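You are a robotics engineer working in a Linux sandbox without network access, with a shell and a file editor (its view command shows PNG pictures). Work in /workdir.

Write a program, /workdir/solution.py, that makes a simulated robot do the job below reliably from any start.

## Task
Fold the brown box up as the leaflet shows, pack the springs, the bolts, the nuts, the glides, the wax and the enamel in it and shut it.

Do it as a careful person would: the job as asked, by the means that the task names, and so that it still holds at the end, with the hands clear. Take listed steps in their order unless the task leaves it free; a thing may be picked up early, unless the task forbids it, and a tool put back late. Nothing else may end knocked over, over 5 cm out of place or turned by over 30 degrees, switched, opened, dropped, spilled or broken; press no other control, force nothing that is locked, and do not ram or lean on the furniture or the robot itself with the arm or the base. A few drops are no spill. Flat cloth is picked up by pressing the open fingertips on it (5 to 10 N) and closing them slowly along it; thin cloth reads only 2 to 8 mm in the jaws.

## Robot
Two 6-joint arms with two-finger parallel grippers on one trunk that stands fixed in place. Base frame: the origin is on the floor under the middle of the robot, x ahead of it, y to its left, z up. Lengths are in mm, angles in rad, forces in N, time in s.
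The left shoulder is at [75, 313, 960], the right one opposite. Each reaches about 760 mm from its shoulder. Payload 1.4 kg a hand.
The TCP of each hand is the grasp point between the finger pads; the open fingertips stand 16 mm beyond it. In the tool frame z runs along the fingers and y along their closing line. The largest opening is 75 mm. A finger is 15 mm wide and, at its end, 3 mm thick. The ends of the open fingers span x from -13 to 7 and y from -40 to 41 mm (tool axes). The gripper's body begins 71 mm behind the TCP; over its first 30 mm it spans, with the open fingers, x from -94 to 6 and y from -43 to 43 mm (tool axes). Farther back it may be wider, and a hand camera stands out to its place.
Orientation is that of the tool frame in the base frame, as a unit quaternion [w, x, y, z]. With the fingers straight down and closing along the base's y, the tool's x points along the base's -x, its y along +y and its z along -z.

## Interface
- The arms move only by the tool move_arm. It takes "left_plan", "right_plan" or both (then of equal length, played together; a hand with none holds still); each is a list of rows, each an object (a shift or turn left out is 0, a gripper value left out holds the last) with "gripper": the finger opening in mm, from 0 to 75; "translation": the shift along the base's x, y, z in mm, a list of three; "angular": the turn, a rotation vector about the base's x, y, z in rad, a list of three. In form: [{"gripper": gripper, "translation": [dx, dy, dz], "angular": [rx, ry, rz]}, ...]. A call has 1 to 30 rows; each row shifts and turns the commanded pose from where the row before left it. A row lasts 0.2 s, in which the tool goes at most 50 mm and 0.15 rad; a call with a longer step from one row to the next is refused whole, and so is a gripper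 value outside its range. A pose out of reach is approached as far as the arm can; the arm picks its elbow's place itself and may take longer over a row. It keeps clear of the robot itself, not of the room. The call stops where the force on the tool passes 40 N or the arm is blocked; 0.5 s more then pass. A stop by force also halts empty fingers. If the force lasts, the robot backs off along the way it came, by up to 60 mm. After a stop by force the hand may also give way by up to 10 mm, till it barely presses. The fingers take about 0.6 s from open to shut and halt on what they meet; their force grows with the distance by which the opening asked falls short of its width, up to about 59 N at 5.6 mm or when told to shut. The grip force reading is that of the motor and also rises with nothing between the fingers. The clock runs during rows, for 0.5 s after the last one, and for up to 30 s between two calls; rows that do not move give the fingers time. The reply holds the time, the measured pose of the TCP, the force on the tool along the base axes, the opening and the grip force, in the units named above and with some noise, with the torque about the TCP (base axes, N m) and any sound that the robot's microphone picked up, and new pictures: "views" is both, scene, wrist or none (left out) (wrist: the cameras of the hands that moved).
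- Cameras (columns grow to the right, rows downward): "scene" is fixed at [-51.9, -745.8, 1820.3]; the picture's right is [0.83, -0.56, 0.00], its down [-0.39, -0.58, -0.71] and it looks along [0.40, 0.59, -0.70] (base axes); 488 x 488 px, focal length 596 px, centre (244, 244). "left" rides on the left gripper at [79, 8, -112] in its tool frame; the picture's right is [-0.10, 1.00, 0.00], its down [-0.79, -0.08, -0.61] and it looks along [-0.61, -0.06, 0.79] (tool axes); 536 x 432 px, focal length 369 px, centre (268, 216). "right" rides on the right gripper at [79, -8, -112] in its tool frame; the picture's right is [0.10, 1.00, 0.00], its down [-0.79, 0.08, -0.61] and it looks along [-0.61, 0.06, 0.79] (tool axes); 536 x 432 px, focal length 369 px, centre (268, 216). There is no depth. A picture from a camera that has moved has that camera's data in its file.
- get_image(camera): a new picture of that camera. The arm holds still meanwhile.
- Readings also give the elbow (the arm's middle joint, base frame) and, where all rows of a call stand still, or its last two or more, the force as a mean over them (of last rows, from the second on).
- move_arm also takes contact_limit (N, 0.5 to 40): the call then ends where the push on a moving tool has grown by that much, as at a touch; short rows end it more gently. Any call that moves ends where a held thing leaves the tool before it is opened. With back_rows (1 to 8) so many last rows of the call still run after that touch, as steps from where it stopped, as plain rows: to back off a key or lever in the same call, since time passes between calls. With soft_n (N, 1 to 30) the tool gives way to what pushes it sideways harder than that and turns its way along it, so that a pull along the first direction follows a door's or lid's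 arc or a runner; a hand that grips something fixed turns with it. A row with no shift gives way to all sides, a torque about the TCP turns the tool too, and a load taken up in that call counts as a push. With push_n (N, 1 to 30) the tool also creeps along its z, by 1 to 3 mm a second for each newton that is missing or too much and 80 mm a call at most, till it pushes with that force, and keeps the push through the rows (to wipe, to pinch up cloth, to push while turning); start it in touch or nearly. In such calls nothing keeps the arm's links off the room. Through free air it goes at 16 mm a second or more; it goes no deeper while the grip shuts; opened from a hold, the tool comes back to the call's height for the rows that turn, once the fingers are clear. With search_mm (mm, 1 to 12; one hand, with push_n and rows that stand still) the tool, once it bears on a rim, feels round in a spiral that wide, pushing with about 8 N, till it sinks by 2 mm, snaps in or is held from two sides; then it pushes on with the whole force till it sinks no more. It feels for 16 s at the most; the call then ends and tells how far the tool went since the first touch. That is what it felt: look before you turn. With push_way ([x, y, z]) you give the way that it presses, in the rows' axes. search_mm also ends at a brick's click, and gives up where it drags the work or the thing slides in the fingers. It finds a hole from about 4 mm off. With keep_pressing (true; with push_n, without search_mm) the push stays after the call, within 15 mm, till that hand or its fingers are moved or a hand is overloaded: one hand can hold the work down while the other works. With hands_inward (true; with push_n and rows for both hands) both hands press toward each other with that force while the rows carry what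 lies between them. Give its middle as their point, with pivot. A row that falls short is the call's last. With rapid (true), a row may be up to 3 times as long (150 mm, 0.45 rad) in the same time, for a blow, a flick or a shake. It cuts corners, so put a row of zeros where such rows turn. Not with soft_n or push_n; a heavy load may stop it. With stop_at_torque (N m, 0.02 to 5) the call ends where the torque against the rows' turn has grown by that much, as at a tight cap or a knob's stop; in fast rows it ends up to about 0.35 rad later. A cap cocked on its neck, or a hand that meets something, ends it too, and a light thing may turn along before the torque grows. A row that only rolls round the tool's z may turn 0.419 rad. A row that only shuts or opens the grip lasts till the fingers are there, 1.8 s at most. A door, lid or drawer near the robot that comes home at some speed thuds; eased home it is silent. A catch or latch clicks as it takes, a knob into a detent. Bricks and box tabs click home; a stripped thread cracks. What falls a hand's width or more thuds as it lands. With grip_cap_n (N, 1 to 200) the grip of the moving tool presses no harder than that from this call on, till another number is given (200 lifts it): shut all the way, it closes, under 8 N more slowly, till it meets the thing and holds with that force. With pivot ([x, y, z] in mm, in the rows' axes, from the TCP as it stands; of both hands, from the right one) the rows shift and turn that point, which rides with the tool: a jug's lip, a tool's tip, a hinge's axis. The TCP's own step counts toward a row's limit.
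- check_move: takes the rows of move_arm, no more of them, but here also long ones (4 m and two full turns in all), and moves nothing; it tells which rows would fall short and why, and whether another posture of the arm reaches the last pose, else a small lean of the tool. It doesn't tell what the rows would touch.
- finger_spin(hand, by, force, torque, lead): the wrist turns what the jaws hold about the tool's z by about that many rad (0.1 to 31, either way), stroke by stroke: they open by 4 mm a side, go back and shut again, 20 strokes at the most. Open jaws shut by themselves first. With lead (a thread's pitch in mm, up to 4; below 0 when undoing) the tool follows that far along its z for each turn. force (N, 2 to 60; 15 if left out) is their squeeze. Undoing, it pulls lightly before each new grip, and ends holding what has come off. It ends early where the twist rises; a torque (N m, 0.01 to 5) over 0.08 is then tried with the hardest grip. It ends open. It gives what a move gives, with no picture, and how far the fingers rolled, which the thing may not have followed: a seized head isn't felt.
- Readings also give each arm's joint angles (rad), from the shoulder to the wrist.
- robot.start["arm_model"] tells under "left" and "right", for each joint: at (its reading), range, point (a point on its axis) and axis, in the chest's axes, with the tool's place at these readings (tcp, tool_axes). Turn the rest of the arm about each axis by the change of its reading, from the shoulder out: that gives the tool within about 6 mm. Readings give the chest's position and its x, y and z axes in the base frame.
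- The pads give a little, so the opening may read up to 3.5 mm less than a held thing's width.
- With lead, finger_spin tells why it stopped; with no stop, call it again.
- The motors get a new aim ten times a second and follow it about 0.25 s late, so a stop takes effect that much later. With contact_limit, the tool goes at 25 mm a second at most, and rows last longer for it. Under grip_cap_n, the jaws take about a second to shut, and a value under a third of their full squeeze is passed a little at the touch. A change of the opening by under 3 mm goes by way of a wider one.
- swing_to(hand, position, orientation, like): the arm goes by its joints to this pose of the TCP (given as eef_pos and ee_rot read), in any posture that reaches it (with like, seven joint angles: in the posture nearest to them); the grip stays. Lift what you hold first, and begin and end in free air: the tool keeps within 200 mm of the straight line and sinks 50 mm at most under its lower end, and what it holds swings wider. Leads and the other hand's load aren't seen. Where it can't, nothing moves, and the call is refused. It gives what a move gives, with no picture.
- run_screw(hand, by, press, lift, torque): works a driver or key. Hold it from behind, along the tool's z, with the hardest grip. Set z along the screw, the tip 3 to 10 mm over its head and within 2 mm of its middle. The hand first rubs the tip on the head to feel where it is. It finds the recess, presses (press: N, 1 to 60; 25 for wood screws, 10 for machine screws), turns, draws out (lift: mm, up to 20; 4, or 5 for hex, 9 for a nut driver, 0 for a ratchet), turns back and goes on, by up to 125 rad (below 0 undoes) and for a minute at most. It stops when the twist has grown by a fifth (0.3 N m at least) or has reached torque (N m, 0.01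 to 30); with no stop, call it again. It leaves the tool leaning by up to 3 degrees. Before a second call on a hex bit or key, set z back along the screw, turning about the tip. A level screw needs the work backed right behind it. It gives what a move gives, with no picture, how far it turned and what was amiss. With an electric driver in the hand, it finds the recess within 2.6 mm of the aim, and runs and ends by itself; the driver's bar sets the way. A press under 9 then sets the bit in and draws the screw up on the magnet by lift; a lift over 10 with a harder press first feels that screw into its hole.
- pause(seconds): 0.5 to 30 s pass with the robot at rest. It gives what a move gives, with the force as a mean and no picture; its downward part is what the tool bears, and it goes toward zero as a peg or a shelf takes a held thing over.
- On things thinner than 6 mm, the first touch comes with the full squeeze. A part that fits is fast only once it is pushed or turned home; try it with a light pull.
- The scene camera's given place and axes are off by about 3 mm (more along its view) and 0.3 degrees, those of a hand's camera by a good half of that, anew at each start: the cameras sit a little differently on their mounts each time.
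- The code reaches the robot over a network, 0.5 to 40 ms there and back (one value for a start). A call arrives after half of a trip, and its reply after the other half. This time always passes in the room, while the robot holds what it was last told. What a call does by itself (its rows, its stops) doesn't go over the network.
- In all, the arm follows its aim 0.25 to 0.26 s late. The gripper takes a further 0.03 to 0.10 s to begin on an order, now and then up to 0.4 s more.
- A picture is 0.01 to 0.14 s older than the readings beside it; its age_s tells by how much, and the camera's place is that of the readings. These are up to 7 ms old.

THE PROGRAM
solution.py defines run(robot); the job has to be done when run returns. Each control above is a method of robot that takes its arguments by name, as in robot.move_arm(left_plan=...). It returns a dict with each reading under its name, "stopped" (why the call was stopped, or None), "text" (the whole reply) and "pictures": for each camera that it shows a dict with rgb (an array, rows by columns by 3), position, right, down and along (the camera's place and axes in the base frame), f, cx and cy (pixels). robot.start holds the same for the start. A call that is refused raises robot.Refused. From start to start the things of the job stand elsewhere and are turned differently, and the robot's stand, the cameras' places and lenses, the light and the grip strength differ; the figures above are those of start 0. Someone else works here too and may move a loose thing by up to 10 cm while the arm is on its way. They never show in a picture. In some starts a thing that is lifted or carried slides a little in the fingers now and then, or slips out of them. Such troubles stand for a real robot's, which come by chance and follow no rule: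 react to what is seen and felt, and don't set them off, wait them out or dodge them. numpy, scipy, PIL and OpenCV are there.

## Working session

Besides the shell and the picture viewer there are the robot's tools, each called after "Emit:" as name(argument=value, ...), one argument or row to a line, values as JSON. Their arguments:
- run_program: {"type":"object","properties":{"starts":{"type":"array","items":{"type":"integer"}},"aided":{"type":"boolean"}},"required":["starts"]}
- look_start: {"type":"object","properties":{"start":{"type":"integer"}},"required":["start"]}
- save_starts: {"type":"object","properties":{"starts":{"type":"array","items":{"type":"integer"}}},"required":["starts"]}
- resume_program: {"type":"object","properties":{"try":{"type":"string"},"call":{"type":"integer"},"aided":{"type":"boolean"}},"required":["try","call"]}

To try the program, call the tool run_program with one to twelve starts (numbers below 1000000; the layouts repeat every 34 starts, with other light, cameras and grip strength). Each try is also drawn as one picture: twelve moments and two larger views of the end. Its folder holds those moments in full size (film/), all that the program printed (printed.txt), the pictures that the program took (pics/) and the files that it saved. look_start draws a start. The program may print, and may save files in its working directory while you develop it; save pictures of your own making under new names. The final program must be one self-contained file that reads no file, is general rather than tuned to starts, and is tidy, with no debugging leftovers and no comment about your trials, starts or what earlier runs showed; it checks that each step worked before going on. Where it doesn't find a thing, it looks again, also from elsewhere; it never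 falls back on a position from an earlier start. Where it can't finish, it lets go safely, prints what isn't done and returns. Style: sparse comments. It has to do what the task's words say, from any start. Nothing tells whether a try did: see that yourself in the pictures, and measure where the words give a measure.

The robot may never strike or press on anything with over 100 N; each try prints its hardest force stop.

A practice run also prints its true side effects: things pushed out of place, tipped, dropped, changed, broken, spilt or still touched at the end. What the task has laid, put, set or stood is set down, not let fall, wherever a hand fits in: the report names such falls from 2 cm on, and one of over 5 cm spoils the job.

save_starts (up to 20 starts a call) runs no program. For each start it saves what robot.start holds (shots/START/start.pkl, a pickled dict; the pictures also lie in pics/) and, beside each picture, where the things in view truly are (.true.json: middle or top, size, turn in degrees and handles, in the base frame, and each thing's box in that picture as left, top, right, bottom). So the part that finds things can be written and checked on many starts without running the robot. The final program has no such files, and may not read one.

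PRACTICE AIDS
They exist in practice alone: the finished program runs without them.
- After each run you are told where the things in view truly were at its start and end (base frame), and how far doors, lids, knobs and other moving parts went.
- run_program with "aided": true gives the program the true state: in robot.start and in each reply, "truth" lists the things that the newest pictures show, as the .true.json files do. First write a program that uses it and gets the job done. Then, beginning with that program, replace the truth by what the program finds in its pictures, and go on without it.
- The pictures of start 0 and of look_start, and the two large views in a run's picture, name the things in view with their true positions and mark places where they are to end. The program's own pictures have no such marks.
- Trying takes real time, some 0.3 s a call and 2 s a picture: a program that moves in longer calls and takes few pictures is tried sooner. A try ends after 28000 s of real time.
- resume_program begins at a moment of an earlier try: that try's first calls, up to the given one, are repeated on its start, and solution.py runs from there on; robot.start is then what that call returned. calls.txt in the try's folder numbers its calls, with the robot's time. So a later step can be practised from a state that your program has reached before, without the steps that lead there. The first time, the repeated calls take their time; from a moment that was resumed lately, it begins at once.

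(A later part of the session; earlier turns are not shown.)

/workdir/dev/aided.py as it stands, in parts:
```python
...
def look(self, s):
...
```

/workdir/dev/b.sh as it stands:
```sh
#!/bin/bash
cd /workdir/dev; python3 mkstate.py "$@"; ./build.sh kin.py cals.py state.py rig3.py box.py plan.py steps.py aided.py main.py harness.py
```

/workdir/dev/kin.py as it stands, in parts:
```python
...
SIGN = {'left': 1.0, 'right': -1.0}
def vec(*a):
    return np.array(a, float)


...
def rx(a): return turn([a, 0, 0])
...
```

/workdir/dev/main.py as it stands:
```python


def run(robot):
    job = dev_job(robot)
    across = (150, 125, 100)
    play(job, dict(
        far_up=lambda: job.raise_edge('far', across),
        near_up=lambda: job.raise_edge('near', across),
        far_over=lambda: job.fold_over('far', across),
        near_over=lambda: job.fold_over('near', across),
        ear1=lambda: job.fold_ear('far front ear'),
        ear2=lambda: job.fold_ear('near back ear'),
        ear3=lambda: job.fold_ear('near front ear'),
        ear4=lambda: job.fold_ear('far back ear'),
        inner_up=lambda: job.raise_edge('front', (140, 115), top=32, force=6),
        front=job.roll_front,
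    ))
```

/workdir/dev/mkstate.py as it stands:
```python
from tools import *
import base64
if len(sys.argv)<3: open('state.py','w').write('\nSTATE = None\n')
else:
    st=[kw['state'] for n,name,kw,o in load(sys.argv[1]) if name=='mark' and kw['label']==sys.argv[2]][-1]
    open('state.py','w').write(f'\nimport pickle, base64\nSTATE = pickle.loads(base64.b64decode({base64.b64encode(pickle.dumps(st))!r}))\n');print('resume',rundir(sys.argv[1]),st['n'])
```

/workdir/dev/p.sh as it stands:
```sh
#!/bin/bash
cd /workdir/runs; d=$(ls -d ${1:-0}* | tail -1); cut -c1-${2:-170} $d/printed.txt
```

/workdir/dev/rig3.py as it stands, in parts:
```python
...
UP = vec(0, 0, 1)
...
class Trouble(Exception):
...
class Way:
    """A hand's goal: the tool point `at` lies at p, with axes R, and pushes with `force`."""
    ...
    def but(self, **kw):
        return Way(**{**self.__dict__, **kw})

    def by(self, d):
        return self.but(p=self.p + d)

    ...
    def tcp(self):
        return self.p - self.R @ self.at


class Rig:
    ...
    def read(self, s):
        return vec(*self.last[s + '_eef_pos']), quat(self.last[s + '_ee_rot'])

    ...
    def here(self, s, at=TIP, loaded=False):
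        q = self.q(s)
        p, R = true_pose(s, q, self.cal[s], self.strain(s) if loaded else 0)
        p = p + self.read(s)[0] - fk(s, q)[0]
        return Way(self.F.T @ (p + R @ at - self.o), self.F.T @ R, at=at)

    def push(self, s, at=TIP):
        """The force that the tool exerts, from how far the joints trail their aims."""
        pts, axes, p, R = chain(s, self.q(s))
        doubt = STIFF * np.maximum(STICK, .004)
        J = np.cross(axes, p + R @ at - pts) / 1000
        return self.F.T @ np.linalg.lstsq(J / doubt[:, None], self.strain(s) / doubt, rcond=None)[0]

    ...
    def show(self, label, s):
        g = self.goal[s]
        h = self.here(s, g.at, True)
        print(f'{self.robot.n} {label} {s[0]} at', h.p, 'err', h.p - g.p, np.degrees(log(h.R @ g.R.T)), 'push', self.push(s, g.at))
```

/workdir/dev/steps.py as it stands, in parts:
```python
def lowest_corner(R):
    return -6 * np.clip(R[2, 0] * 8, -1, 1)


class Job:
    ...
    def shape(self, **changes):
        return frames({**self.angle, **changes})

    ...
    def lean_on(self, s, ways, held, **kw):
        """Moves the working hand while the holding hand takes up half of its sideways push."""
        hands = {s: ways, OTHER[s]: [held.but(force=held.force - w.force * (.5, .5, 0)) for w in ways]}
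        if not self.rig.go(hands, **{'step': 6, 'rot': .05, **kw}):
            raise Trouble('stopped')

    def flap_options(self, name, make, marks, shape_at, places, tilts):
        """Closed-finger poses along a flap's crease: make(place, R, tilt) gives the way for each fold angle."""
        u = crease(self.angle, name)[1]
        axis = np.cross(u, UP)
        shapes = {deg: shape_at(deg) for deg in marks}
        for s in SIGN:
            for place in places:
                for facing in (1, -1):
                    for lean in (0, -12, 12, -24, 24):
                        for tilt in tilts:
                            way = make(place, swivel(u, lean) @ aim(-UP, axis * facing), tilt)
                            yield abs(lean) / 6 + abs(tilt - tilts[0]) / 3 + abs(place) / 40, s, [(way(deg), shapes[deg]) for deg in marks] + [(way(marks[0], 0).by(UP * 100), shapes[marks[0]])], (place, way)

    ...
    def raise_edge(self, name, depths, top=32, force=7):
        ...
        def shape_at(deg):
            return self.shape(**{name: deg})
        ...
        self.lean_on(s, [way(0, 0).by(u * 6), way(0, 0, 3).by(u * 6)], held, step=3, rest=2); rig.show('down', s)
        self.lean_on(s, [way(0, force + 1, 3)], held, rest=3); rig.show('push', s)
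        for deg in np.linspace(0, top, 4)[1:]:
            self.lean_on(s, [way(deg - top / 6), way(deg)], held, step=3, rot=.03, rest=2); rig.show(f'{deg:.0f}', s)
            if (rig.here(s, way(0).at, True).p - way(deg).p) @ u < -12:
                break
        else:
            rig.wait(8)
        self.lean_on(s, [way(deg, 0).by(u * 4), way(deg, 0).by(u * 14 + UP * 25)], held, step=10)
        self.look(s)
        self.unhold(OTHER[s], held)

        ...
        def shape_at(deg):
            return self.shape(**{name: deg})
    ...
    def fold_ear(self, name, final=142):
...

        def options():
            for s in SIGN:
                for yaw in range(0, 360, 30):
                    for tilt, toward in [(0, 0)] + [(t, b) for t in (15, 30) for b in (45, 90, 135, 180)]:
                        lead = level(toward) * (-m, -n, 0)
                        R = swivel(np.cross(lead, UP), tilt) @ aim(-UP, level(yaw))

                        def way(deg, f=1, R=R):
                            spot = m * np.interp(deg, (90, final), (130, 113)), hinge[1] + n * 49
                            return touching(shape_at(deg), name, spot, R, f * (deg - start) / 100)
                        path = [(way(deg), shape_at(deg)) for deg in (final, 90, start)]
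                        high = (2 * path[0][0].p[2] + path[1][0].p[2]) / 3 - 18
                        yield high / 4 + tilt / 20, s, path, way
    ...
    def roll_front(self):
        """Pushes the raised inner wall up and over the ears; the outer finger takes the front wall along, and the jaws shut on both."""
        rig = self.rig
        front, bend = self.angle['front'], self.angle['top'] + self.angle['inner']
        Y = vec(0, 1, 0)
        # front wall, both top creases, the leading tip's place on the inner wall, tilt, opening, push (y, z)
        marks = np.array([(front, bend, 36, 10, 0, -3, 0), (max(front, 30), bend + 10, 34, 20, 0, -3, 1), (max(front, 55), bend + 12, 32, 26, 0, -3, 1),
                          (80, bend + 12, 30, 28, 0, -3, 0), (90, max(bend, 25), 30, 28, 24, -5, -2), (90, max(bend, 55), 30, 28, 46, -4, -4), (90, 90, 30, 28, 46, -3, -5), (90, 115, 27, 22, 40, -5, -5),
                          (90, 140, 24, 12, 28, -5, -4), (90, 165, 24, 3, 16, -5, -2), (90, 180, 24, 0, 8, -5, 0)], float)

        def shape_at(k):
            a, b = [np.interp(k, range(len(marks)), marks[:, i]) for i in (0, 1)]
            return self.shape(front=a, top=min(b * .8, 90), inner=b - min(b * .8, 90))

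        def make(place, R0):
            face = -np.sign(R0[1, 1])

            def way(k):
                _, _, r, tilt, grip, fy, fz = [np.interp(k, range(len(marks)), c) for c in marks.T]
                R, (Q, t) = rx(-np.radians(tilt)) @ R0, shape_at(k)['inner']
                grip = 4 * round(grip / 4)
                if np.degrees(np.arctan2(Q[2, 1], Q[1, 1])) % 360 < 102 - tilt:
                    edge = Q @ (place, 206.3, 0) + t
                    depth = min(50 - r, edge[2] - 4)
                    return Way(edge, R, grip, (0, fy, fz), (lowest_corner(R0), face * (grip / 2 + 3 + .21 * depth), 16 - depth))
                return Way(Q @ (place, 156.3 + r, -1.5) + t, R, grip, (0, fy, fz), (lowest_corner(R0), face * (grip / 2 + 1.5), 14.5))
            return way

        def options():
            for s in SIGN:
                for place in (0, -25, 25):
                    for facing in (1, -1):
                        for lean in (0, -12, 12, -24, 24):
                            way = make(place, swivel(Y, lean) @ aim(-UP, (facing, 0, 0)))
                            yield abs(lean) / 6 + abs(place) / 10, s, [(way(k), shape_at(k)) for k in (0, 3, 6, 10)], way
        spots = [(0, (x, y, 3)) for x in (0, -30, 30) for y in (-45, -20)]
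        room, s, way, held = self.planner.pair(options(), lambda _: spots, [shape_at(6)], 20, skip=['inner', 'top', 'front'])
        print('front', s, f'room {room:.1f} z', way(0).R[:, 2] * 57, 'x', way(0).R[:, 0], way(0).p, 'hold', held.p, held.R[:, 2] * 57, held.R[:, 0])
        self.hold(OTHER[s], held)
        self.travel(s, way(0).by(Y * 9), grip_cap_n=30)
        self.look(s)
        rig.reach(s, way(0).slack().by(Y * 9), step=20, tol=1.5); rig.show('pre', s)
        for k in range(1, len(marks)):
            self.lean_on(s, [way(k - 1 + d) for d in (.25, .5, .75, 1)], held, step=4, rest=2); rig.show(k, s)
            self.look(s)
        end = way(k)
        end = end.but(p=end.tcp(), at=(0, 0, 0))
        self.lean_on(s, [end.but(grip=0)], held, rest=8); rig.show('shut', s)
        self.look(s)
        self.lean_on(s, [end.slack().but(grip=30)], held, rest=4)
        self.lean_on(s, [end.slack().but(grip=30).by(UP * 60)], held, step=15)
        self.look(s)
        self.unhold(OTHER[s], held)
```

View /workdir/pics/m.png

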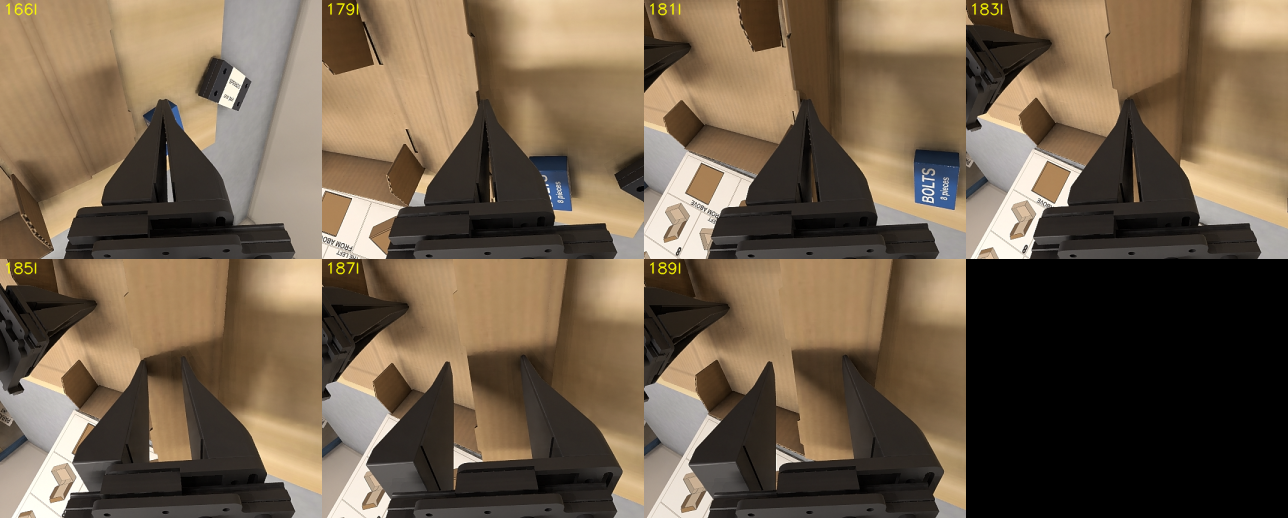

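```bash
cd /workdir/dev
python3 - <<'EOF'
s=open('steps.py').read()
a=s.index("        front, bend = self.angle['front']"); b=s.index("        def options():\n            for s in SIGN:\n                for place in (0, -25, 25)")
s=s[:a]+'''        Y = vec(0, 1, 0)
        Q, t = self.shape()['inner']
        edge = Q @ (0, 206.3, 0) + t
        # the leading tip's y and z, tilt, opening, push along y and z
        arc = [(96.3 + 64 * np.cos(a), 1.5 + 64 * np.sin(a), 30, 0, -4 * np.sin(a), 4 * np.cos(a)) for a in np.radians((25, 45, 65, 85, 102))]
        marks = np.array([(edge[1] + 2, max(3, edge[2] - 10), 10, 0, -3, 0), (197, 27, 22, 0, -3, 0), (174, 45, 30, 0, -3, 0), (175, 25, 30, 0, -1, 0), (162, 15, 30, 0, -3, 0), *arc,
                          (72, 72, 32, 28, -4, -2), (63, 74, 33, 56, -3, -3), (58, 62, 30, 48, -3, -5), (63, 45, 20, 40, -3, -5), (74, 35, 10, 24, -4, -3), (84, 32, 3, 16, -5, -1), (87, 32, 0, 8, -5, 0)])

        def make(place, R0):
            face = -np.sign(R0[1, 1])

            def way(k):
                y, z, tilt, grip, fy, fz = [np.interp(k, range(len(marks)), c) for c in marks.T]
                grip = 4 * round(grip / 4)
                return Way((place, y, z), rx(-np.radians(tilt)) @ R0, grip, (0, fy, fz), (lowest_corner(R0), face * (grip / 2 + 1.5), 14.5))
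            return way
        flat, half = self.shape(), self.shape(front=90, top=90)

'''+s[b:]
s=s.replace("[(way(k), shape_at(k)) for k in (0, 3, 6, 10)], way","[(way(k), flat) for k in (0, 4, 11, 16)], way").replace("[shape_at(6)], 20","[half], 20")
s=s.replace("""        self.lean_on(s, [way(deg, 0).by(u * 4), way(deg, 0).by(u * 14 + UP * 25)], held, step=10)
        self.look(s)""","""        self.lean_on(s, [way(deg, 0).by(u * 4), way(deg, 0).by(u * 14 + UP * 25)], held, step=10)
        self.look(s)""")
open('steps.py','w').write(s)
EOF
./b.sh 030 inner_up
```

```text
resume /workdir/runs/030_start1 168
```

Emit:
resume_program(
  try="030_start1",
  call=168,
  aided=true,
)

```text
start 1: the program ran to its end; ended at 638 s after 49 calls; force stops 0; side effects: none; picture: runs/031_start1/film.png
truly, at the start (base frame, mm): brown box middle [410.0, 52.0, 752.0], turned -180.0 degrees; springs middle [481.0, 409.0, 758.0], turned 53.0 degrees; brown box inside top [410.0, 50.0, 754.0], turned -180.0 degrees; bolts middle [496.0, 303.0, 761.0], turned -168.0 degrees; nuts middle [306.0, 376.0, 760.0], turned -105.0 degrees; glides middle [439.0, -501.0, 750.0], turned 39.0 degrees; wax middle [327.0, -497.0, 749.0], turned 58.0 degrees; enamel middle [229.0, -350.0, 756.0], turned 42.0 degrees; brown box right side middle [282.0, 52.0, 752.0], turned to 0.0 degrees (shut 90.0, open 0.0); brown box right front ear middle [282.0, 174.0, 752.0], turned to -0.0 degrees (shut 90.0, open 0.0); brown box right back ear middle [282.0, -71.0, 752.0], turned to 0.0 degrees (shut 90.0, open 0.0); brown box front wall middle [410.0, 175.0, 752.0], turned to -0.0 degrees (shut 90.0, open 0.0); brown box lid flap middle [410.0, -303.0, 752.0],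 turned to 0.0 degrees (shut 90.0, open 0.0); brown box wall top middle [410.0, 205.0, 752.0], turned to 0.0 degrees (shut 90.0, open 0.0); brown box inner wall middle [410.0, 234.0, 752.0], turned to 0.0 degrees (shut 90.0, open 0.0); packing board middle [410.0, -30.0, 745.0], turned -90.0 degrees
truly, at the end (base frame, mm): brown box middle [415.0, 13.0, 752.0], turned 178.0 degrees; brown box inside top [415.0, 11.0, 754.0], turned 178.0 degrees; bolts middle [496.0, 303.0, 761.0], turned -168.0 degrees; glides middle [439.0, -501.0, 750.0], turned 39.0 degrees; wax middle [327.0, -497.0, 749.0], turned 58.0 degrees; packing board middle [411.0, -30.0, 745.0], turned -90.0 degrees; brown box right back ear middle [338.0, -79.0, 781.0], turned to 88.6 degrees (shut 90.0, open 0.0); brown box back wall middle [411.0, -111.0, 753.0], turned to 0.2 degrees (shut 90.0, open 0.0); brown box right side middle [311.0, 16.0, 779.0], turned to 85.7 degrees (shut 90.0, open 0.0); brown box left back ear middle [489.0, -84.0, 783.0], turned to 87.6 degrees (shut 90.0, open 0.0); brown box left side middle [520.0, 9.0, 779.0], turned to 81.0 degrees (shut 90.0, open 0.0); brown box right front ear middle [343.0, 109.0, 781.0], turned to 88.7 degrees (shut 90.0, open 0.0); brown box front wall middle [418.0, 126.0, 773.0], turned to 51.6 degrees (shut 90.0, open 0.0); brown box inner wall middle [418.0, 128.0, 819.0], turned to 70.1 degrees (shut 90.0, open 0.0); brown box left front ear middle [494.0, 104.0, 783.0], turned to 88.1 degrees (shut 90.0, open 0.0); brown box wall top middle [419.0, 144.0, 797.0], turned to 10.7 degrees (shut 90.0, open 0.0)
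truly, parts that move: brown box right side turns from 90 (shut) to 0 (open) degrees: 0 at the start, 0 to 85.7 on the way, 85.7 at the end; brown box right front ear turns from 90 (shut) to 0 (open) degrees: -0 at the start, -0 to 88.8 on the way, 88.7 at the end; brown box right back ear turns from 90 (shut) to 0 (open) degrees: 0 at the start, 0 to 88.9 on the way, 88.6 at the end; brown box front wall turns from 90 (shut) to 0 (open) degrees: -0 at the start, -0 to 91.4 on the way, 51.6 at the end; brown box lid flap turns from 90 (shut) to 0 (open) degrees: 0 at the start, 0 to 0 on the way, 0 at the end; brown box wall top turns from 90 (shut) to 0 (open) degrees: 0 at the start, -5.6 to 24.6 on the way, 10.7 at the end; brown box inner wall turns from 90 (shut) to 0 (open) degrees: 0 at the start, -6.4 to 119.9 on the way, 70.1 at the end; brown box left front ear turns from 90 (shut) to 0 (open) degrees: 88 at the start, 87.8 to 88.1 on the way, 88.1 at the end
0 0 {'front': 5.8, 'top': -2.7, 'inner': -2.9}
187 5 l at [-16.3 188.   13.6] err [  8.7  33.7 -14.9] [ 9.4 -2.8 -1.7] push [ -0.9 -11.9   5.6]
188 look [415.0, 29.0, 752.0] 179.0 0 {'front': 15.0, 'top': -5.6, 'inner': -6.3}
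189 6 l at [-22.1 144.6  47. ] err [2.9 3.1 0.3] [ 0.9 -0.8 -0.3] push [-0.3 -5.   0.9]
190 look [414.0, 10.0, 752.0] 178.0 0 {'top': 18.7, 'inner': 38.6}
191 7 l at [-26.  122.8  58.5] err [-1.  -0.5 -1. ] [0.1 0.3 0.2] push [ 0.1 -2.6  3.2]
192 look [414.0, 10.0, 752.0] 178.0 0 {'front': 38.5, 'top': 21.5, 'inner': 78.8}
193 8 l at [-26.   95.6  68. ] err [-1.  -6.3  2.8] [-1.8  0.5  0.3] push [ 0.1 -1.5  0.5]
194 look [414.0, 10.0, 752.0] 178.0 0 {'front': 65.9, 'top': 18.8, 'inner': 73.0}
195 9 l at [-26.1  72.9  67.9] err [ -1.1 -10.1   3.8] [-2.9  0.6 -0.1] push [0.4 0.4 0.1]
196 look [414.0, 10.0, 752.0] 178.0 0 {'front': 86.4, 'top': 17.1, 'inner': 67.8}
197 10 l at [-25.6  53.8  84.1] err [ -0.6 -18.2  12.1] [-6.5  0.6  0.1] push [-0.3  2.8 -3.9]
198 look [414.0, 10.0, 752.0] 178.0 0 {'top': 16.2, 'inner': 71.5, 'far': 76.4}
199 11 l at [-24.1  37.2 104.8] err [  0.9 -25.8  30.8] [-11.    1.   -0.1] push [ -0.4   1.3 -12.8]
200 look [414.0, 10.0, 752.0] 178.0 0 {'front': 83.6, 'inner': 78.6, 'far': 77.7}
201 12 l at [-24.4  30.4  93.9] err [  0.6 -27.6  31.9] [-10.8   1.7  -0. ] push [  0.5  -0.5 -15.8]
202 look [414.0, 10.0, 752.0] 178.0 0 {'front': 91.4, 'top': 18.6, 'near': 79.9, 'far': 81.3}
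203 13 l at [-28.2  32.5  74.2] err [ -3.2 -30.5  29.2] [-10.3   2.6   0.8] push [  1.1  -1.7 -18.2]
204 look [414.0, 10.0, 752.0] 178.0 0 {'top': 20.7, 'inner': 83.7, 'near': 81.1, 'far': 83.7}
205 14 l at [-25.6  39.3  50.4] err [ -0.6 -34.7  15.4] [-9.6  1.3  0.7] push [ 1.4  2.7 -8.8]
206 look [414.0, 10.0, 752.0] 178.0 0 {'front': 90.5, 'top': 22.9, 'inner': 107.5, 'near': 83.5}
207 15 l at [-26.4  48.4  39.8] err [ -1.4 -35.6   7.8] [-9.2  0.9  0.8] push [ 1.5  3.4 -2.4]
208 look [414.0, 10.0, 752.0] 178.0 0 {'front': 89.3, 'top': 24.1, 'inner': 112.7, 'near': 84.4, 'far': 84.4}
209 16 l at [-25.3  55.5  35.6] err [ -0.3 -31.5   3.6] [-8.   0.7  1. ] push [ 1.4  2.6 -0. ]
210 look [414.0, 11.0, 752.0] 178.0 0 {'top': 22.9, 'inner': 114.5}
211 shut l at [-24.9  65.3  46.7] err [  0.1 -27.2   0.2] [-7.2  0.3  1. ] push [1.2 3.  2.8]
212 look [414.0, 11.0, 752.0] 178.0 0 {'top': 20.2, 'inner': 116.6}
215 look [415.0, 12.0, 752.0] 178.0 0 {'front': 51.7, 'top': 10.7, 'inner': 70.1, 'near': 85.7, 'far': 81.0}
== checkpoint front 217
```

```bash
cd /workdir; dev/p.sh 0 190 | head -16
```

```text
front left room 15.0 z [  0.   -9.9 -56.1] x [-1.  0.  0.] [-25.  208.1   3. ] hold [-30. -45.   3.] [ 14.6   2.2 -55.1] [-0.7  0.7 -0.1]
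174 look [414.0, 53.0, 752.0] -180.0 0 {}
178 pre l at [-22.1 217.2   1.9] err [ 2.9  0.1 -1.1] [ 0.  -0.7  0. ] push [-0.4  0.2  1.4]
179 1 l at [-20.9 204.2  22.8] err [ 4.1  7.2 -4.2] [ 1.5 -0.9 -0.4] push [-0.3 -4.4  1.4]
180 look [414.0, 53.0, 752.0] -180.0 0 {'front': 11.4, 'top': 2.4, 'inner': 2.0}
181 2 l at [-21.1 198.6  33.9] err [  3.9  24.6 -11.1] [ 7.6 -1.3 -1.2] push [  0.1 -10.1   2.4]
182 look [414.0, 53.0, 752.0] -180.0 0 {'top': 8.4, 'inner': 8.0}
183 3 l at [-21.8 203.8   9.4] err [  3.2  28.8 -15.6] [ 7.9 -1.7 -1.4] push [-0.2 -7.9  4.8]
184 look [414.0, 52.0, 752.0] -180.0 0 {'front': 4.8, 'top': 2.6, 'inner': 2.6}
185 4 l at [-16.7 196.2   1.2] err [  8.3  34.2 -13.8] [ 9.2 -2.5 -1.9] push [ -0.3 -13.5  -0.9]
186 look [415.0, 44.0, 752.0] 180.0 0 {'front': 5.8, 'top': -2.7, 'inner': -2.9}
187 5 l at [-16.3 188.   13.6] err [  8.7  33.7 -14.9] [ 9.4 -2.8 -1.7] push [ -0.9 -11.9   5.6]
188 look [415.0, 29.0, 752.0] 179.0 0 {'front': 15.0, 'top': -5.6, 'inner': -6.3}
189 6 l at [-22.1 144.6  47. ] err [2.9 3.1 0.3] [ 0.9 -0.8 -0.3] push [-0.3 -5.   0.9]
190 look [414.0, 10.0, 752.0] 178.0 0 {'top': 18.7, 'inner': 38.6}
191 7 l at [-26.  122.8  58.5] err [-1.  -0.5 -1. ] [0.1 0.3 0.2] push [ 0.1 -2.6  3.2]
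```

```bash
cd /workdir/dev
python3 - <<'EOF'
s=open('steps.py').read()
s=s.replace("""        self.lean_on(s, [way(deg, 0).by(u * 4), way(deg, 0).by(u * 14 + UP * 25)], held, step=10)
""","""        back = [way(deg * k, f * force) for k, f in ((.8, .6), (.6, .3), (.45, 0))]
        self.lean_on(s, back + [back[-1].by(u * 12), back[-1].by(u * 14 + UP * 25)], held, step=5, rot=.04)
""")
s=s.replace("""    def flap_options(self""","""    def trace(self, s, way, marks, held, cap=7):
        \"\"\"Follows a path against the card, adding whatever sideways push it turns out to take.\"\"\"
        rig, extra = self.rig, vec(0, 0, 0)
        for a, b in zip(marks, marks[1:]):
            ways = [way(k) for k in np.linspace(a, b, 4)[1:]]
            self.lean_on(s, [w.but(force=w.force + extra) for w in ways], held, step=4, rest=2)
            w = ways[-1]
            rig.show(f'{b} extra {extra}', s)
            self.look(s)
            lag = (w.p - rig.here(s, w.at, True).p) * (1, 1, 0)
            if np.linalg.norm(lag) > 20:
                raise Trouble('the card does not give')
            total = w.force + extra + .2 * lag
            extra = total * min(1, cap / np.hypot(*total[:2]).clip(.1)) ** vec(1, 1, 0) - w.force
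        return w.but(force=w.force + extra)

    def flap_options(self""")
a=s.index("        Y = vec(0, 1, 0)"); b=s.index("        def options():\n            for s in SIGN:\n                for place in (0, -25, 25)")
s=s[:a]+'''        Y = vec(0, 1, 0)
        front, bend = self.angle['front'], self.angle['top'] + self.angle['inner']
        Q, t = self.shape()['inner']
        depth = min(16, (Q @ (0, 206.3, 0) + t)[2] - 4)
        # front wall, both top creases, tilt, opening, push along y and z
        marks = np.array([(front, bend, 10, 0, -2, 0), (front + 10, bend + 14, 15, 0, -3, 0), (max(front + 10, 45), bend + 14, 22, 0, -2, 1), (max(front + 10, 68), bend + 14, 28, 0, -2, 0),
                          (90, bend + 14, 30, 0, -2, 0), (90, max(30, bend + 14), 30, 32, -3, -1), (90, max(50, bend + 14), 30, 60, -3, -2), (90, 70, 30, 60, -2, -3), (90, 90, 28, 52, -2, -4),
                          (90, 112, 12, 44, -1, -4), (90, 135, 0, 32, -1, -3), (90, 160, 0, 20, -2, -1), (90, 180, 0, 8, -3, 0)], float)

        def shape_at(k):
            a, b = [np.interp(k, range(len(marks)), marks[:, i]) for i in (0, 1)]
            top = min(b * np.interp(b, (25, 90), (.5, .9)), 90)
            return self.shape(front=a, top=top, inner=b - top)

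        def make(place, R0):
            face = -np.sign(R0[1, 1])

            def way(k):
                _, _, tilt, grip, fy, fz = [np.interp(k, range(len(marks)), c) for c in marks.T]
                R, (Q, t) = rx(-np.radians(tilt)) @ R0, shape_at(k)['inner']
                grip = 4 * round(grip / 4)
                if np.degrees(np.arctan2(Q[2, 1], Q[1, 1])) % 360 < 102 - tilt:
                    return Way(Q @ (place, 206.3, 0) + t, R, grip, (0, fy, fz), (lowest_corner(R0), face * (grip / 2 + 3 + .21 * depth), 16 - depth))
                return Way(Q @ (place, 206.3 - depth, -1.5) + t, R, grip, (0, fy, fz), (lowest_corner(R0), face * (grip / 2 + 1.5), 14.5))
            return way
        half = self.shape(front=90, top=90)

'''+s[b:]
s=s.replace("[(way(k), flat) for k in (0, 4, 11, 16)], way","[(way(k), shape_at(k)) for k in (0, 4, 8, 12)], way")
a=s.index("        for k in range(1, len(marks)):"); b=s.index("        end = end.but(p=end.tcp()")
s=s[:a]+"        end = self.trace(s, way, range(len(marks)), held)\n"+s[b:]
open('steps.py','w').write(s)
s=open('main.py').read()
s=s.replace("top=32, force=6","top=36, force=6")
open('main.py','w').write(s)
EOF
./b.sh 029 ear4
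```

```text
resume /workdir/runs/029_start1 148
```

Emit:
resume_program(
  try="029_start1",
  call=148,
  aided=true,
)

```text
start 1: the program crashed; ended at 607 s after 46 calls; force stops 1, the hardest at 44 N; side effects: spares box is still touched; spares box inner is still touched; picture: runs/032_start1/film.png
truly, at the start (base frame, mm): brown box middle [410.0, 52.0, 752.0], turned -180.0 degrees; springs middle [481.0, 409.0, 758.0], turned 53.0 degrees; brown box inside top [410.0, 50.0, 754.0], turned -180.0 degrees; bolts middle [496.0, 303.0, 761.0], turned -168.0 degrees; nuts middle [306.0, 376.0, 760.0], turned -105.0 degrees; glides middle [439.0, -501.0, 750.0], turned 39.0 degrees; wax middle [327.0, -497.0, 749.0], turned 58.0 degrees; enamel middle [229.0, -350.0, 756.0], turned 42.0 degrees; brown box right side middle [282.0, 52.0, 752.0], turned to 0.0 degrees (shut 90.0, open 0.0); brown box right front ear middle [282.0, 174.0, 752.0], turned to -0.0 degrees (shut 90.0, open 0.0); brown box right back ear middle [282.0, -71.0, 752.0], turned to 0.0 degrees (shut 90.0, open 0.0); brown box front wall middle [410.0, 175.0, 752.0], turned to -0.0 degrees (shut 90.0, open 0.0); brown box lid flap middle [410.0, -303.0, 752.0], turned to 0.0 degrees (shut 90.0, open 0.0); brown box wall top middle [410.0, 205.0, 752.0], turned to 0.0 degrees (shut 90.0, open 0.0); brown box inner wall middle [410.0, 234.0, 752.0], turned to 0.0 degrees (shut 90.0, open 0.0); packing board middle [410.0, -30.0, 745.0], turned -90.0 degrees
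truly, at the end (base frame, mm): brown box middle [415.0, 54.0, 752.0], turned -180.0 degrees; springs middle [481.0, 409.0, 758.0], turned 53.0 degrees; brown box inside top [415.0, 52.0, 754.0], turned -180.0 degrees; bolts middle [496.0, 303.0, 761.0], turned -168.0 degrees; nuts middle [306.0, 376.0, 760.0], turned -105.0 degrees; glides middle [439.0, -501.0, 750.0], turned 39.0 degrees; wax middle [327.0, -497.0, 749.0], turned 58.0 degrees; brown box wall top middle [415.0, 142.0, 807.0], turned to 49.8 degrees (shut 90.0, open 0.0); brown box inner wall middle [415.0, 113.0, 812.0], turned to 26.4 degrees (shut 90.0, open 0.0); packing board middle [411.0, -30.0, 745.0], turned -90.0 degrees; brown box front wall middle [415.0, 148.0, 779.0], turned to 96.2 degrees (shut 90.0, open 0.0); brown box back wall middle [416.0, -69.0, 752.0], turned to 0.1 degrees (shut 90.0, open 0.0); brown box left front ear middle [498.0, 131.0, 783.0], turned to 124.7 degrees (shut 90.0, open 0.0); brown box left back ear middle [494.0, -40.0, 785.0], turned to 87.7 degrees (shut 90.0, open 0.0); brown box right back ear middle [337.0, -40.0, 785.0], turned to 88.8 degrees (shut 90.0, open 0.0); brown box right front ear middle [330.0, 129.0, 784.0], turned to 126.9 degrees (shut 90.0, open 0.0)
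truly, parts that move: brown box right side turns from 90 (shut) to 0 (open) degrees: 0 at the start, 0 to 78.7 on the way, 77.2 at the end; brown box right front ear turns from 90 (shut) to 0 (open) degrees: -0 at the start, -0 to 126.9 on the way, 126.9 at the end; brown box right back ear turns from 90 (shut) to 0 (open) degrees: 0 at the start, 0 to 88.9 on the way, 88.8 at the end; brown box front wall turns from 90 (shut) to 0 (open) degrees: -0 at the start, -0 to 96.6 on the way, 96.2 at the end; brown box lid flap turns from 90 (shut) to 0 (open) degrees: 0 at the start, 0 to 0 on the way, 0 at the end; brown box wall top turns from 90 (shut) to 0 (open) degrees: 0 at the start, 0 to 50.1 on the way, 49.8 at the end; brown box inner wall turns from 90 (shut) to 0 (open) degrees: 0 at the start, 0 to 26.4 on the way, 26.4 at the end; brown box left front ear turns from 90 (shut) to 0 (open) degrees: 88 at the start, 87.9 to 124.7 on the way, 124.7 at the end
  0. ] l at [  3.5 119.9  90.7] err [ 3.5 -4.6 -0.8] [-1.3 -1.  -0.4] push [-3.7  1.7  6.2]
183 look [415.0, 54.0, 752.0] -180.0 0 {'front': 71.7, 'top': 7.0, 'inner': 6.0}
184 4 extra [-0.4 -1.   0. ] l at [-1.4 85.7 93.1] err [-1.4 -3.1 -2.5] [-0.7  0.3 -0.5] push [-2.7  1.7  5.4]
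185 look [415.0, 54.0, 752.0] -180.0 0 {'front': 92.5, 'near front ear': 101.4, 'far front ear': 98.8}
186 5 extra [-0.2 -0.3  0. ] l at [-1.3 74.5 92.8] err [-1.3 -5.2  0.1] [-2.2 -0.2 -0.9] push [-1.2  0.2 -0.4]
187 look [415.0, 54.0, 752.0] -180.0 0 {'front': 94.4, 'top': 12.7, 'inner': 10.8}
188 6 extra [0.1 0.7 0. ] l at [-1.7 64.2 84.8] err [-1.7 -3.8 -0.2] [-1.6 -0.8 -1. ] push [-1.1  0.3 -2.1]
189 look [415.0, 54.0, 752.0] -180.0 0 {'front': 96.0, 'top': 24.1, 'inner': 13.1, 'near': 77.5, 'far': 74.1, 'far front ear': 115.8}
190 7 extra [0.5 1.5 0. ] l at [-0.9 55.8 71.7] err [-0.9 -3.5 -1.6] [-1.8 -0.4 -0.4] push [-1.2  3.1 -2.3]
191 look [415.0, 54.0, 752.0] -180.0 0 {'top': 45.9}
192 8 extra [0.6 2.2 0. ] l at [ 0.8 51.  65.1] err [ 0.8 -3.9  6.3] [-2.6 -0.4 -0.9] push [  4.3  -5.2 -14.3]
193 look [415.0, 54.0, 752.0] -180.0 0 {'front': 96.5, 'top': 50.1, 'inner': 22.5, 'far': 77.0, 'far front ear': 122.8}
  STOP stopped in row 7 (left hand): the force on the tool passed its limit at 44 N (the readings are from after the stop); the commanded pose is now the measured one []
Traceback (most recent call last):
  File "solution.py", line 894, in run
    _run(_Logged(robot))
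    ~~~~^^^^^^^^^^^^^^^^
  File "solution.py", line 821, in run
    play(job, dict(
    ~~~~^^^^^^^^^^^
  File "solution.py", line 812, in play
    steps[name]()
    ~~~~~~~~~~~^^
  File "solution.py", line 768, in roll_front
    end = self.trace(s, way, range(len(marks)), held)
  File "solution.py", line 572, in trace
    self.lean_on(s, [w.but(force=w.force + extra) for w in ways], held, step=4, rest=2)
    ~~~~~~~~~~~~^^^^^^^^^^^^^^^^^^^^^^^^^^^^^^^^^^^^^^^^^^^^^^^^^^^^^^^^^^^^^^^^^^^^^^^
  File "solution.py", line 565, in lean_on
    raise Trouble('stopped')
<run_path>.Trouble: stopped
```

```bash
cd /workdir; dev/p.sh 0 190 | head -24
```

```text
raise front left room 14.5 place 0 z [  0.    6.  -56.7] x [-1.  0.  0.] hold [  0.  -18.7   3. ] [  7.   34.4 -44.9] [ 0.  -0.8 -0.6]
154 look [414.0, 53.0, 752.0] -180.0 0 {'near back ear': 88.8, 'far': 75.7}
158 pre l at [ -1.1 213.3   8.8] err [-1.1  0.5 -0.2] [ 0.1  0.1 -0.1] push [ 0.  -0.1  0.6]
159 down l at [ -0.2 212.    1.1] err [-0.2  0.2 -1.9] [ 0.   0.3 -0. ] push [ 0.3 -0.2 -0.2]
160 push l at [  0.1 205.4   1.2] err [ 0.1 -0.4 -1.8] [ 0.2  0.2 -0.4] push [ 0.2 -7.2 -0.6]
161 12 l at [ -0.5 203.   22.6] err [-0.5 -0.1 -3.2] [ 0.   0.4 -0.9] push [ 0.3 -6.8  3.8]
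162 24 l at [ -1.5 194.1  44.9] err [-1.5 -1.6 -2.5] [-0.1  0.4 -0.6] push [ 0.1 -6.2  1.2]
163 36 l at [ -1.1 181.7  65.5] err [-1.1 -2.3 -1.6] [-0.1  0.5 -0.7] push [-0.2 -5.  -1.2]
166 look [414.0, 54.0, 752.0] -180.0 0 {'front': 9.2, 'top': 0.9, 'inner': 1.0}
== checkpoint inner_up 168
front left room 15.0 z [ 23.2  -9.  -51.3] x [-0.9 -0.1 -0.4] [  0.  204.9  19.4] hold [  0. -45.   3.] [  6.4  26.  -50.3] [-0.7 -0.6 -0.4]
174 look [414.0, 54.0, 752.0] -180.0 0 {}
177 pre l at [  1.3 213.3  18.7] err [ 1.3 -0.6 -0.7] [ 0.1  0.  -0.1] push [-1.2  0.8  3.6]
178 1 extra [0. 0. 0.] l at [  0.7 198.3  44.4] err [ 0.7  3.9 -5.2] [0.6 0.1 0.1] push [-3.  -1.3  8.1]
179 look [415.0, 54.0, 752.0] -180.0 0 {'front': 17.6, 'top': 4.2, 'inner': 3.6}
180 2 extra [ 0.1 -0.8  0. ] l at [ -1.3 169.7  82.5] err [-1.3  6.  -5. ] [1.6 0.4 0.2] push [-0.8 -3.3  4.1]
181 look [415.0, 54.0, 752.0] -180.0 0 {'front': 33.0, 'top': 14.6, 'inner': 13.5}
182 3 extra [ 0.3 -2.   0. ] l at [  3.5 119.9  90.7] err [ 3.5 -4.6 -0.8] [-1.3 -1.  -0.4] push [-3.7  1.7  6.2]
183 look [415.0, 54.0, 752.0] -180.0 0 {'front': 71.7, 'top': 7.0, 'inner': 6.0}
184 4 extra [-0.4 -1.   0. ] l at [-1.4 85.7 93.1] err [-1.4 -3.1 -2.5] [-0.7  0.3 -0.5] push [-2.7  1.7  5.4]
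185 look [415.0, 54.0, 752.0] -180.0 0 {'front': 92.5, 'near front ear': 101.4, 'far front ear': 98.8}
186 5 extra [-0.2 -0.3  0. ] l at [-1.3 74.5 92.8] err [-1.3 -5.2  0.1] [-2.2 -0.2 -0.9] push [-1.2  0.2 -0.4]
187 look [415.0, 54.0, 752.0] -180.0 0 {'front': 94.4, 'top': 12.7, 'inner': 10.8}
188 6 extra [0.1 0.7 0. ] l at [-1.7 64.2 84.8] err [-1.7 -3.8 -0.2] [-1.6 -0.8 -1. ] push [-1.1  0.3 -2.1]
```

```bash
cd /workdir/dev
python3 - <<'EOF'
s=open('steps.py').read()
a=s.index("    def trace(self"); b=s.index("    def flap_options(self")
s=s[:a]+'''    def trace(self, s, way, marks, held, cap=7, bear=8):
        """Follows a path against the card, adding the sideways push that it takes and riding up over what bears too hard."""
        rig, extra, lift = self.rig, vec(0, 0, 0), 0
        for a, b in zip(marks, marks[1:]):
            ways = [way(k).by(UP * lift) for k in np.linspace(a, b, 3)[1:]]
            self.lean_on(s, [w.but(force=w.force + extra) for w in ways], held, step=4, rest=1)
            w = ways[-1]
            rig.show(f'{b:.1f} extra {extra} lift {lift:.1f}', s)
            if b % 1 == 0: self.look(s)
            lag = (w.p - rig.here(s, w.at, True).p) * (1, 1, 0)
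            if np.linalg.norm(lag) > 22:
                raise Trouble('the card does not give')
            total = w.force + extra + .15 * lag
            extra = total * min(1, cap / np.hypot(*total[:2]).clip(.1)) ** vec(1, 1, 0) - w.force
            lift = max(0, lift + (-rig.push(s, w.at)[2] - bear) / 3)
        return w.but(force=w.force + extra)

'''+s[b:]
a=s.index("        marks = np.array([(front, bend, 10"); b=s.index("        def shape_at(k):")
s=s[:a]+'''        marks = np.array([(front, bend, 10, 0, -2, 0), (front + 9, bend + 14, 15, 0, -3, 0), (30, 45, 24, 0, -3, 0), (48, 55, 30, 0, -2, 0), (60, 60, 30, 32, -2, -1),
                          (70, 70, 30, 60, -2, -2), (76, 90, 30, 60, -2, -3), (82, 108, 22, 52, -2, -4), (86, 125, 10, 44, -1, -4), (89, 142, 0, 32, -1, -3), (90, 160, 0, 20, -2, -1), (90, 180, 0, 8, -3, 0)], float)
        marks[:, :2] = np.maximum.accumulate(marks[:, :2])

'''+s[b:]
s=s.replace("top = min(b * np.interp(b, (25, 90), (.5, .9)), 90)","top = min(max(b / 2, b - 12), 90)")
s=s.replace("for k in (0, 4, 8, 12)], way","for k in (0, 3, 6, 11)], way")
s=s.replace("self.trace(s, way, range(len(marks)), held)","self.trace(s, way, np.r_[0:5:.5, 5:11.1:.25], held)")
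open('steps.py','w').write(s)
EOF
./b.sh 032 inner_up
```

```text
resume /workdir/runs/032_start1 168
```

Emit:
resume_program(
  try="032_start1",
  call=168,
  aided=true,
)

```text
start 1: the program ran to its end; ended at 650 s after 62 calls; force stops 0; side effects: none; picture: runs/033_start1/film.png
truly, at the start (base frame, mm): brown box middle [410.0, 52.0, 752.0], turned -180.0 degrees; springs middle [481.0, 409.0, 758.0], turned 53.0 degrees; brown box inside top [410.0, 50.0, 754.0], turned -180.0 degrees; bolts middle [496.0, 303.0, 761.0], turned -168.0 degrees; nuts middle [306.0, 376.0, 760.0], turned -105.0 degrees; glides middle [439.0, -501.0, 750.0], turned 39.0 degrees; wax middle [327.0, -497.0, 749.0], turned 58.0 degrees; enamel middle [229.0, -350.0, 756.0], turned 42.0 degrees; brown box right side middle [282.0, 52.0, 752.0], turned to 0.0 degrees (shut 90.0, open 0.0); brown box right front ear middle [282.0, 174.0, 752.0], turned to -0.0 degrees (shut 90.0, open 0.0); brown box right back ear middle [282.0, -71.0, 752.0], turned to 0.0 degrees (shut 90.0, open 0.0); brown box front wall middle [410.0, 175.0, 752.0], turned to -0.0 degrees (shut 90.0, open 0.0); brown box lid flap middle [410.0, -303.0, 752.0], turned to 0.0 degrees (shut 90.0, open 0.0); brown box wall top middle [410.0, 205.0, 752.0], turned to 0.0 degrees (shut 90.0, open 0.0); brown box inner wall middle [410.0, 234.0, 752.0], turned to 0.0 degrees (shut 90.0, open 0.0); packing board middle [410.0, -30.0, 745.0], turned -90.0 degrees
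truly, at the end (base frame, mm): brown box middle [417.0, 53.0, 752.0], turned -180.0 degrees; brown box inside top [417.0, 52.0, 754.0], turned -180.0 degrees; bolts middle [496.0, 303.0, 761.0], turned -168.0 degrees; glides middle [439.0, -501.0, 750.0], turned 39.0 degrees; wax middle [327.0, -497.0, 749.0], turned 58.0 degrees; packing board middle [411.0, -30.0, 745.0], turned -90.0 degrees; brown box back wall middle [417.0, -70.0, 753.0], turned to 0.1 degrees (shut 90.0, open 0.0); brown box left back ear middle [494.0, -41.0, 783.0], turned to 87.7 degrees (shut 90.0, open 0.0); brown box right back ear middle [343.0, -41.0, 781.0], turned to 88.7 degrees (shut 90.0, open 0.0); brown box left side middle [523.0, 54.0, 779.0], turned to 81.0 degrees (shut 90.0, open 0.0); brown box right side middle [314.0, 53.0, 779.0], turned to 86.0 degrees (shut 90.0, open 0.0); brown box left front ear middle [493.0, 148.0, 783.0], turned to 88.1 degrees (shut 90.0, open 0.0); brown box front wall middle [417.0, 165.0, 774.0], turned to 54.4 degrees (shut 90.0, open 0.0); brown box right front ear middle [343.0, 147.0, 781.0], turned to 88.7 degrees (shut 90.0, open 0.0); brown box inner wall middle [417.0, 166.0, 825.0], turned to 1.5 degrees (shut 90.0, open 0.0); brown box wall top middle [417.0, 179.0, 799.0], turned to 60.7 degrees (shut 90.0, open 0.0)
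truly, parts that move: brown box right side turns from 90 (shut) to 0 (open) degrees: 0 at the start, 0 to 88.3 on the way, 86 at the end; brown box right front ear turns from 90 (shut) to 0 (open) degrees: -0 at the start, -0 to 88.7 on the way, 88.7 at the end; brown box right back ear turns from 90 (shut) to 0 (open) degrees: 0 at the start, 0 to 88.9 on the way, 88.7 at the end; brown box front wall turns from 90 (shut) to 0 (open) degrees: -0 at the start, -0 to 95.2 on the way, 54.4 at the end; brown box lid flap turns from 90 (shut) to 0 (open) degrees: 0 at the start, 0 to 0 on the way, 0 at the end; brown box wall top turns from 90 (shut) to 0 (open) degrees: 0 at the start, 0 to 108 on the way, 60.7 at the end; brown box inner wall turns from 90 (shut) to 0 (open) degrees: 0 at the start, 0 to 12.7 on the way, 1.5 at the end; brown box left front ear turns from 90 (shut) to 0 (open) degrees: 88 at the start, 87.9 to 123.9 on the way, 88.1 at the end
-4.7 -12.6]
206 7.8 extra [0.9 0.6 0. ] lift 11.3 l at [-0.5 64.2 56.7] err [-0.5  2.5  2.7] [-0.   0.2  0.1] push [  4.1  -4.6 -13.2]
207 8.0 extra [1.  0.3 0. ] lift 13.0 l at [-0.  64.3 56.3] err [-0.   2.3  3.5] [ 0.1  0.2 -0.1] push [  4.3  -4.4 -13.6]
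208 look [416.0, 53.0, 752.0] -180.0 0 {'top': 66.5, 'near': 80.7, 'far': 81.0, 'far front ear': 123.9}
209 8.2 extra [ 1.1 -0.2  0. ] lift 14.9 l at [-1.6 66.6 54.9] err [-1.6  3.9  3. ] [ 0.4  0.1 -0.2] push [  4.3  -4.6 -13.4]
210 8.5 extra [ 1.3 -0.8  0. ] lift 16.7 l at [-0.2 65.8 56.1] err [-0.2  2.1  4.9] [ 0.2  0.3 -0.3] push [  5.4  -5.2 -15. ]
211 8.8 extra [ 1.4 -1.1  0. ] lift 19.0 l at [ 0.4 66.2 56.9] err [0.4 1.3 5.8] [ 0.8 -0.2 -0.4] push [  5.1  -5.1 -15. ]
212 9.0 extra [ 1.3 -1.3  0. ] lift 21.4 l at [-0.2 66.5 56.3] err [-0.2  0.3  5.2] [ 0.2  0.1 -0.6] push [  4.7  -4.1 -13.3]
213 look [416.0, 53.0, 752.0] -180.0 0 {'front': 93.7, 'top': 70.5, 'near': 82.5, 'far': 82.6}
214 9.2 extra [ 1.3 -1.4  0. ] lift 23.2 l at [ 0.5 66.5 57. ] err [ 0.5 -1.7  6. ] [-0.3 -0.3 -0.6] push [  4.7  -4.2 -13.4]
215 9.5 extra [ 1.2 -1.1  0. ] lift 25.0 l at [ 1.6 66.  58. ] err [ 1.6 -4.3  6.9] [-0.8 -0.3 -0.7] push [  5.   -3.8 -13.3]
216 9.8 extra [ 0.9 -0.5  0. ] lift 26.8 l at [ 2.1 68.4 58.2] err [ 2.1 -4.1  6.9] [-1.  -0.6 -0.6] push [  4.6  -3.2 -12.8]
217 10.0 extra [0.6 0.2 0. ] lift 28.4 l at [ 1.4 69.3 57.5] err [ 1.4 -5.6  5.9] [-1.7 -0.6 -0.8] push [  3.6  -2.2 -10.4]
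218 look [416.0, 53.0, 752.0] -180.0 0 {'front': 93.1, 'top': 73.6, 'inner': 9.6, 'near': 83.8, 'far': 83.8}
219 10.2 extra [0.5 0.9 0. ] lift 29.1 l at [ 0.9 68.8 56.7] err [ 0.9 -8.8  5.7] [-2.2 -0.4 -1.1] push [ 3.2 -0.8 -9.2]
220 10.5 extra [0.4 2.3 0. ] lift 29.5 l at [ 2.1 70.3 57.6] err [  2.1 -10.3   7. ] [-2.9 -0.6 -1. ] push [  3.7   0.6 -10.6]
221 10.8 extra [0.1 3.8 0. ] lift 30.3 l at [ 2.5 71.6 57.8] err [  2.5 -11.8   7. ] [-3.  -0.7 -1. ] push [ 3.2  2.3 -9.8]
222 11.0 extra [-0.3  5.6  0. ] lift 30.9 l at [ 3.1 75.2 57.7] err [  3.1 -11.3   6.7] [-3.  -0.8 -0.9] push [ 2.5  4.  -8.9]
223 look [417.0, 53.0, 752.0] -180.0 0 {'front': 88.7, 'top': 81.5, 'inner': 6.0, 'near': 84.8, 'far': 84.6}
224 shut l at [  1.4 115.1  65.8] err [ 1.9 23.1 -0.8] [ 6.3 -0.9  0.5] push [-2.8 -1.8  1. ]
225 look [417.0, 53.0, 752.0] -180.0 0 {'front': 42.8, 'top': 103.2, 'inner': 7.1, 'near': 86.0, 'far': 85.5}
228 look [417.0, 53.0, 752.0] -180.0 0 {'front': 54.5, 'top': 60.7, 'inner': 1.5, 'far': 81.0}
== checkpoint front 230
```

```bash
cd /workdir; dev/p.sh 0 190 | head -34 | grep -v '\.[257] extra'
```

```text
front left room 15.0 z [ 23.2  -9.  -51.3] x [-0.9 -0.1 -0.4] [  0.  204.9  19.4] hold [  0. -45.   3.] [  6.4  26.  -50.3] [-0.7 -0.6 -0.4]
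175 look [415.0, 54.0, 752.0] -180.0 0 {}
178 pre l at [  0.7 213.7  19.1] err [ 0.7 -0.2 -0.3] [-0.   0.1 -0.1] push [-0.3  0.3  1.3]
180 1.0 extra [ 0.  -0.2  0. ] lift 0.0 l at [  0.4 198.3  43.7] err [ 0.4  3.1 -4.2] [0.8 0.2 0.3] push [-2.9 -1.8  8.4]
181 look [415.0, 54.0, 752.0] -180.0 0 {'front': 17.6, 'top': 4.3, 'inner': 3.7}
183 2.0 extra [ 0.1 -1.8  0. ] lift 0.0 l at [ -0.6 157.3  80. ] err [-0.6 -2.6 -2. ] [-0.4  0.2 -0. ] push [-2.2 -1.2  5.7]
184 look [415.0, 54.0, 752.0] -180.0 0 {'front': 25.6, 'top': 39.6, 'inner': 12.7}
186 3.0 extra [-0.6 -1.   0. ] lift 0.0 l at [  2.3 124.7  80.3] err [ 2.3 -2.2 -2. ] [-0.5 -1.  -0.1] push [-4.5  1.9  6. ]
187 look [415.0, 54.0, 752.0] -180.0 0 {'front': 50.9, 'top': 41.9, 'inner': 9.4}
189 4.0 extra [-0.5 -0.3  0. ] lift 0.0 l at [ -4.1 103.4  82. ] err [-4.1 -2.6 -3.6] [-1.   0.5 -0.3] push [-2.5  2.   2.8]
190 look [415.0, 54.0, 752.0] -180.0 0 {'front': 70.3, 'top': 35.6, 'inner': 6.7}
192 5.0 extra [0.5 0.3 0. ] lift 0.0 l at [-0.9 84.3 78.1] err [-0.9 -1.4 -3.3] [-0.6  0.  -0.4] push [-1.2  1.9  1.2]
193 look [415.0, 54.0, 752.0] -180.0 0 {'front': 88.0, 'top': 31.4, 'inner': 4.9}
196 5.8 extra [0.9 0.9 0. ] lift 0.0 l at [-1.3 72.3 69.1] err [-1.3 -1.1 -2.3] [-0.8 -0.1 -0.2] push [-0.5  1.2 -1.5]
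197 6.0 extra [1.1 1.1 0. ] lift 0.0 l at [-1.1 69.  65.4] err [-1.1 -1.2 -2. ] [-0.9 -0.  -0.2] push [ 0.1  0.9 -2.5]
198 look [415.0, 54.0, 752.0] -180.0 0 {'front': 94.8, 'top': 51.3, 'inner': 10.1, 'far': 76.8, 'far front ear': 112.6}
201 6.8 extra [1.1 1.6 0. ] lift 2.1 l at [ 0.  64.  61.8] err [0.  0.3 4. ] [-1.7  0.3 -0.4] push [  5.8  -7.9 -16.4]
202 7.0 extra [1.1 1.5 0. ] lift 4.9 l at [-0.  64.3 59.8] err [-0.   1.9  2.9] [-0.4  0.4 -0.2] push [  4.8  -6.3 -13.6]
203 look [415.0, 54.0, 752.0] -180.0 0 {'top': 61.9, 'inner': 11.5, 'far': 79.6, 'far front ear': 120.6}
206 7.8 extra [0.9 0.6 0. ] lift 11.3 l at [-0.5 64.2 56.7] err [-0.5  2.5  2.7] [-0.   0.2  0.1] push [  4.1  -4.6 -13.2]
207 8.0 extra [1.  0.3 0. ] lift 13.0 l at [-0.  64.3 56.3] err [-0.   2.3  3.5] [ 0.1  0.2 -0.1] push [  4.3  -4.4 -13.6]
208 look [416.0, 53.0, 752.0] -180.0 0 {'top': 66.5, 'near': 80.7, 'far': 81.0, 'far front ear': 123.9}
```

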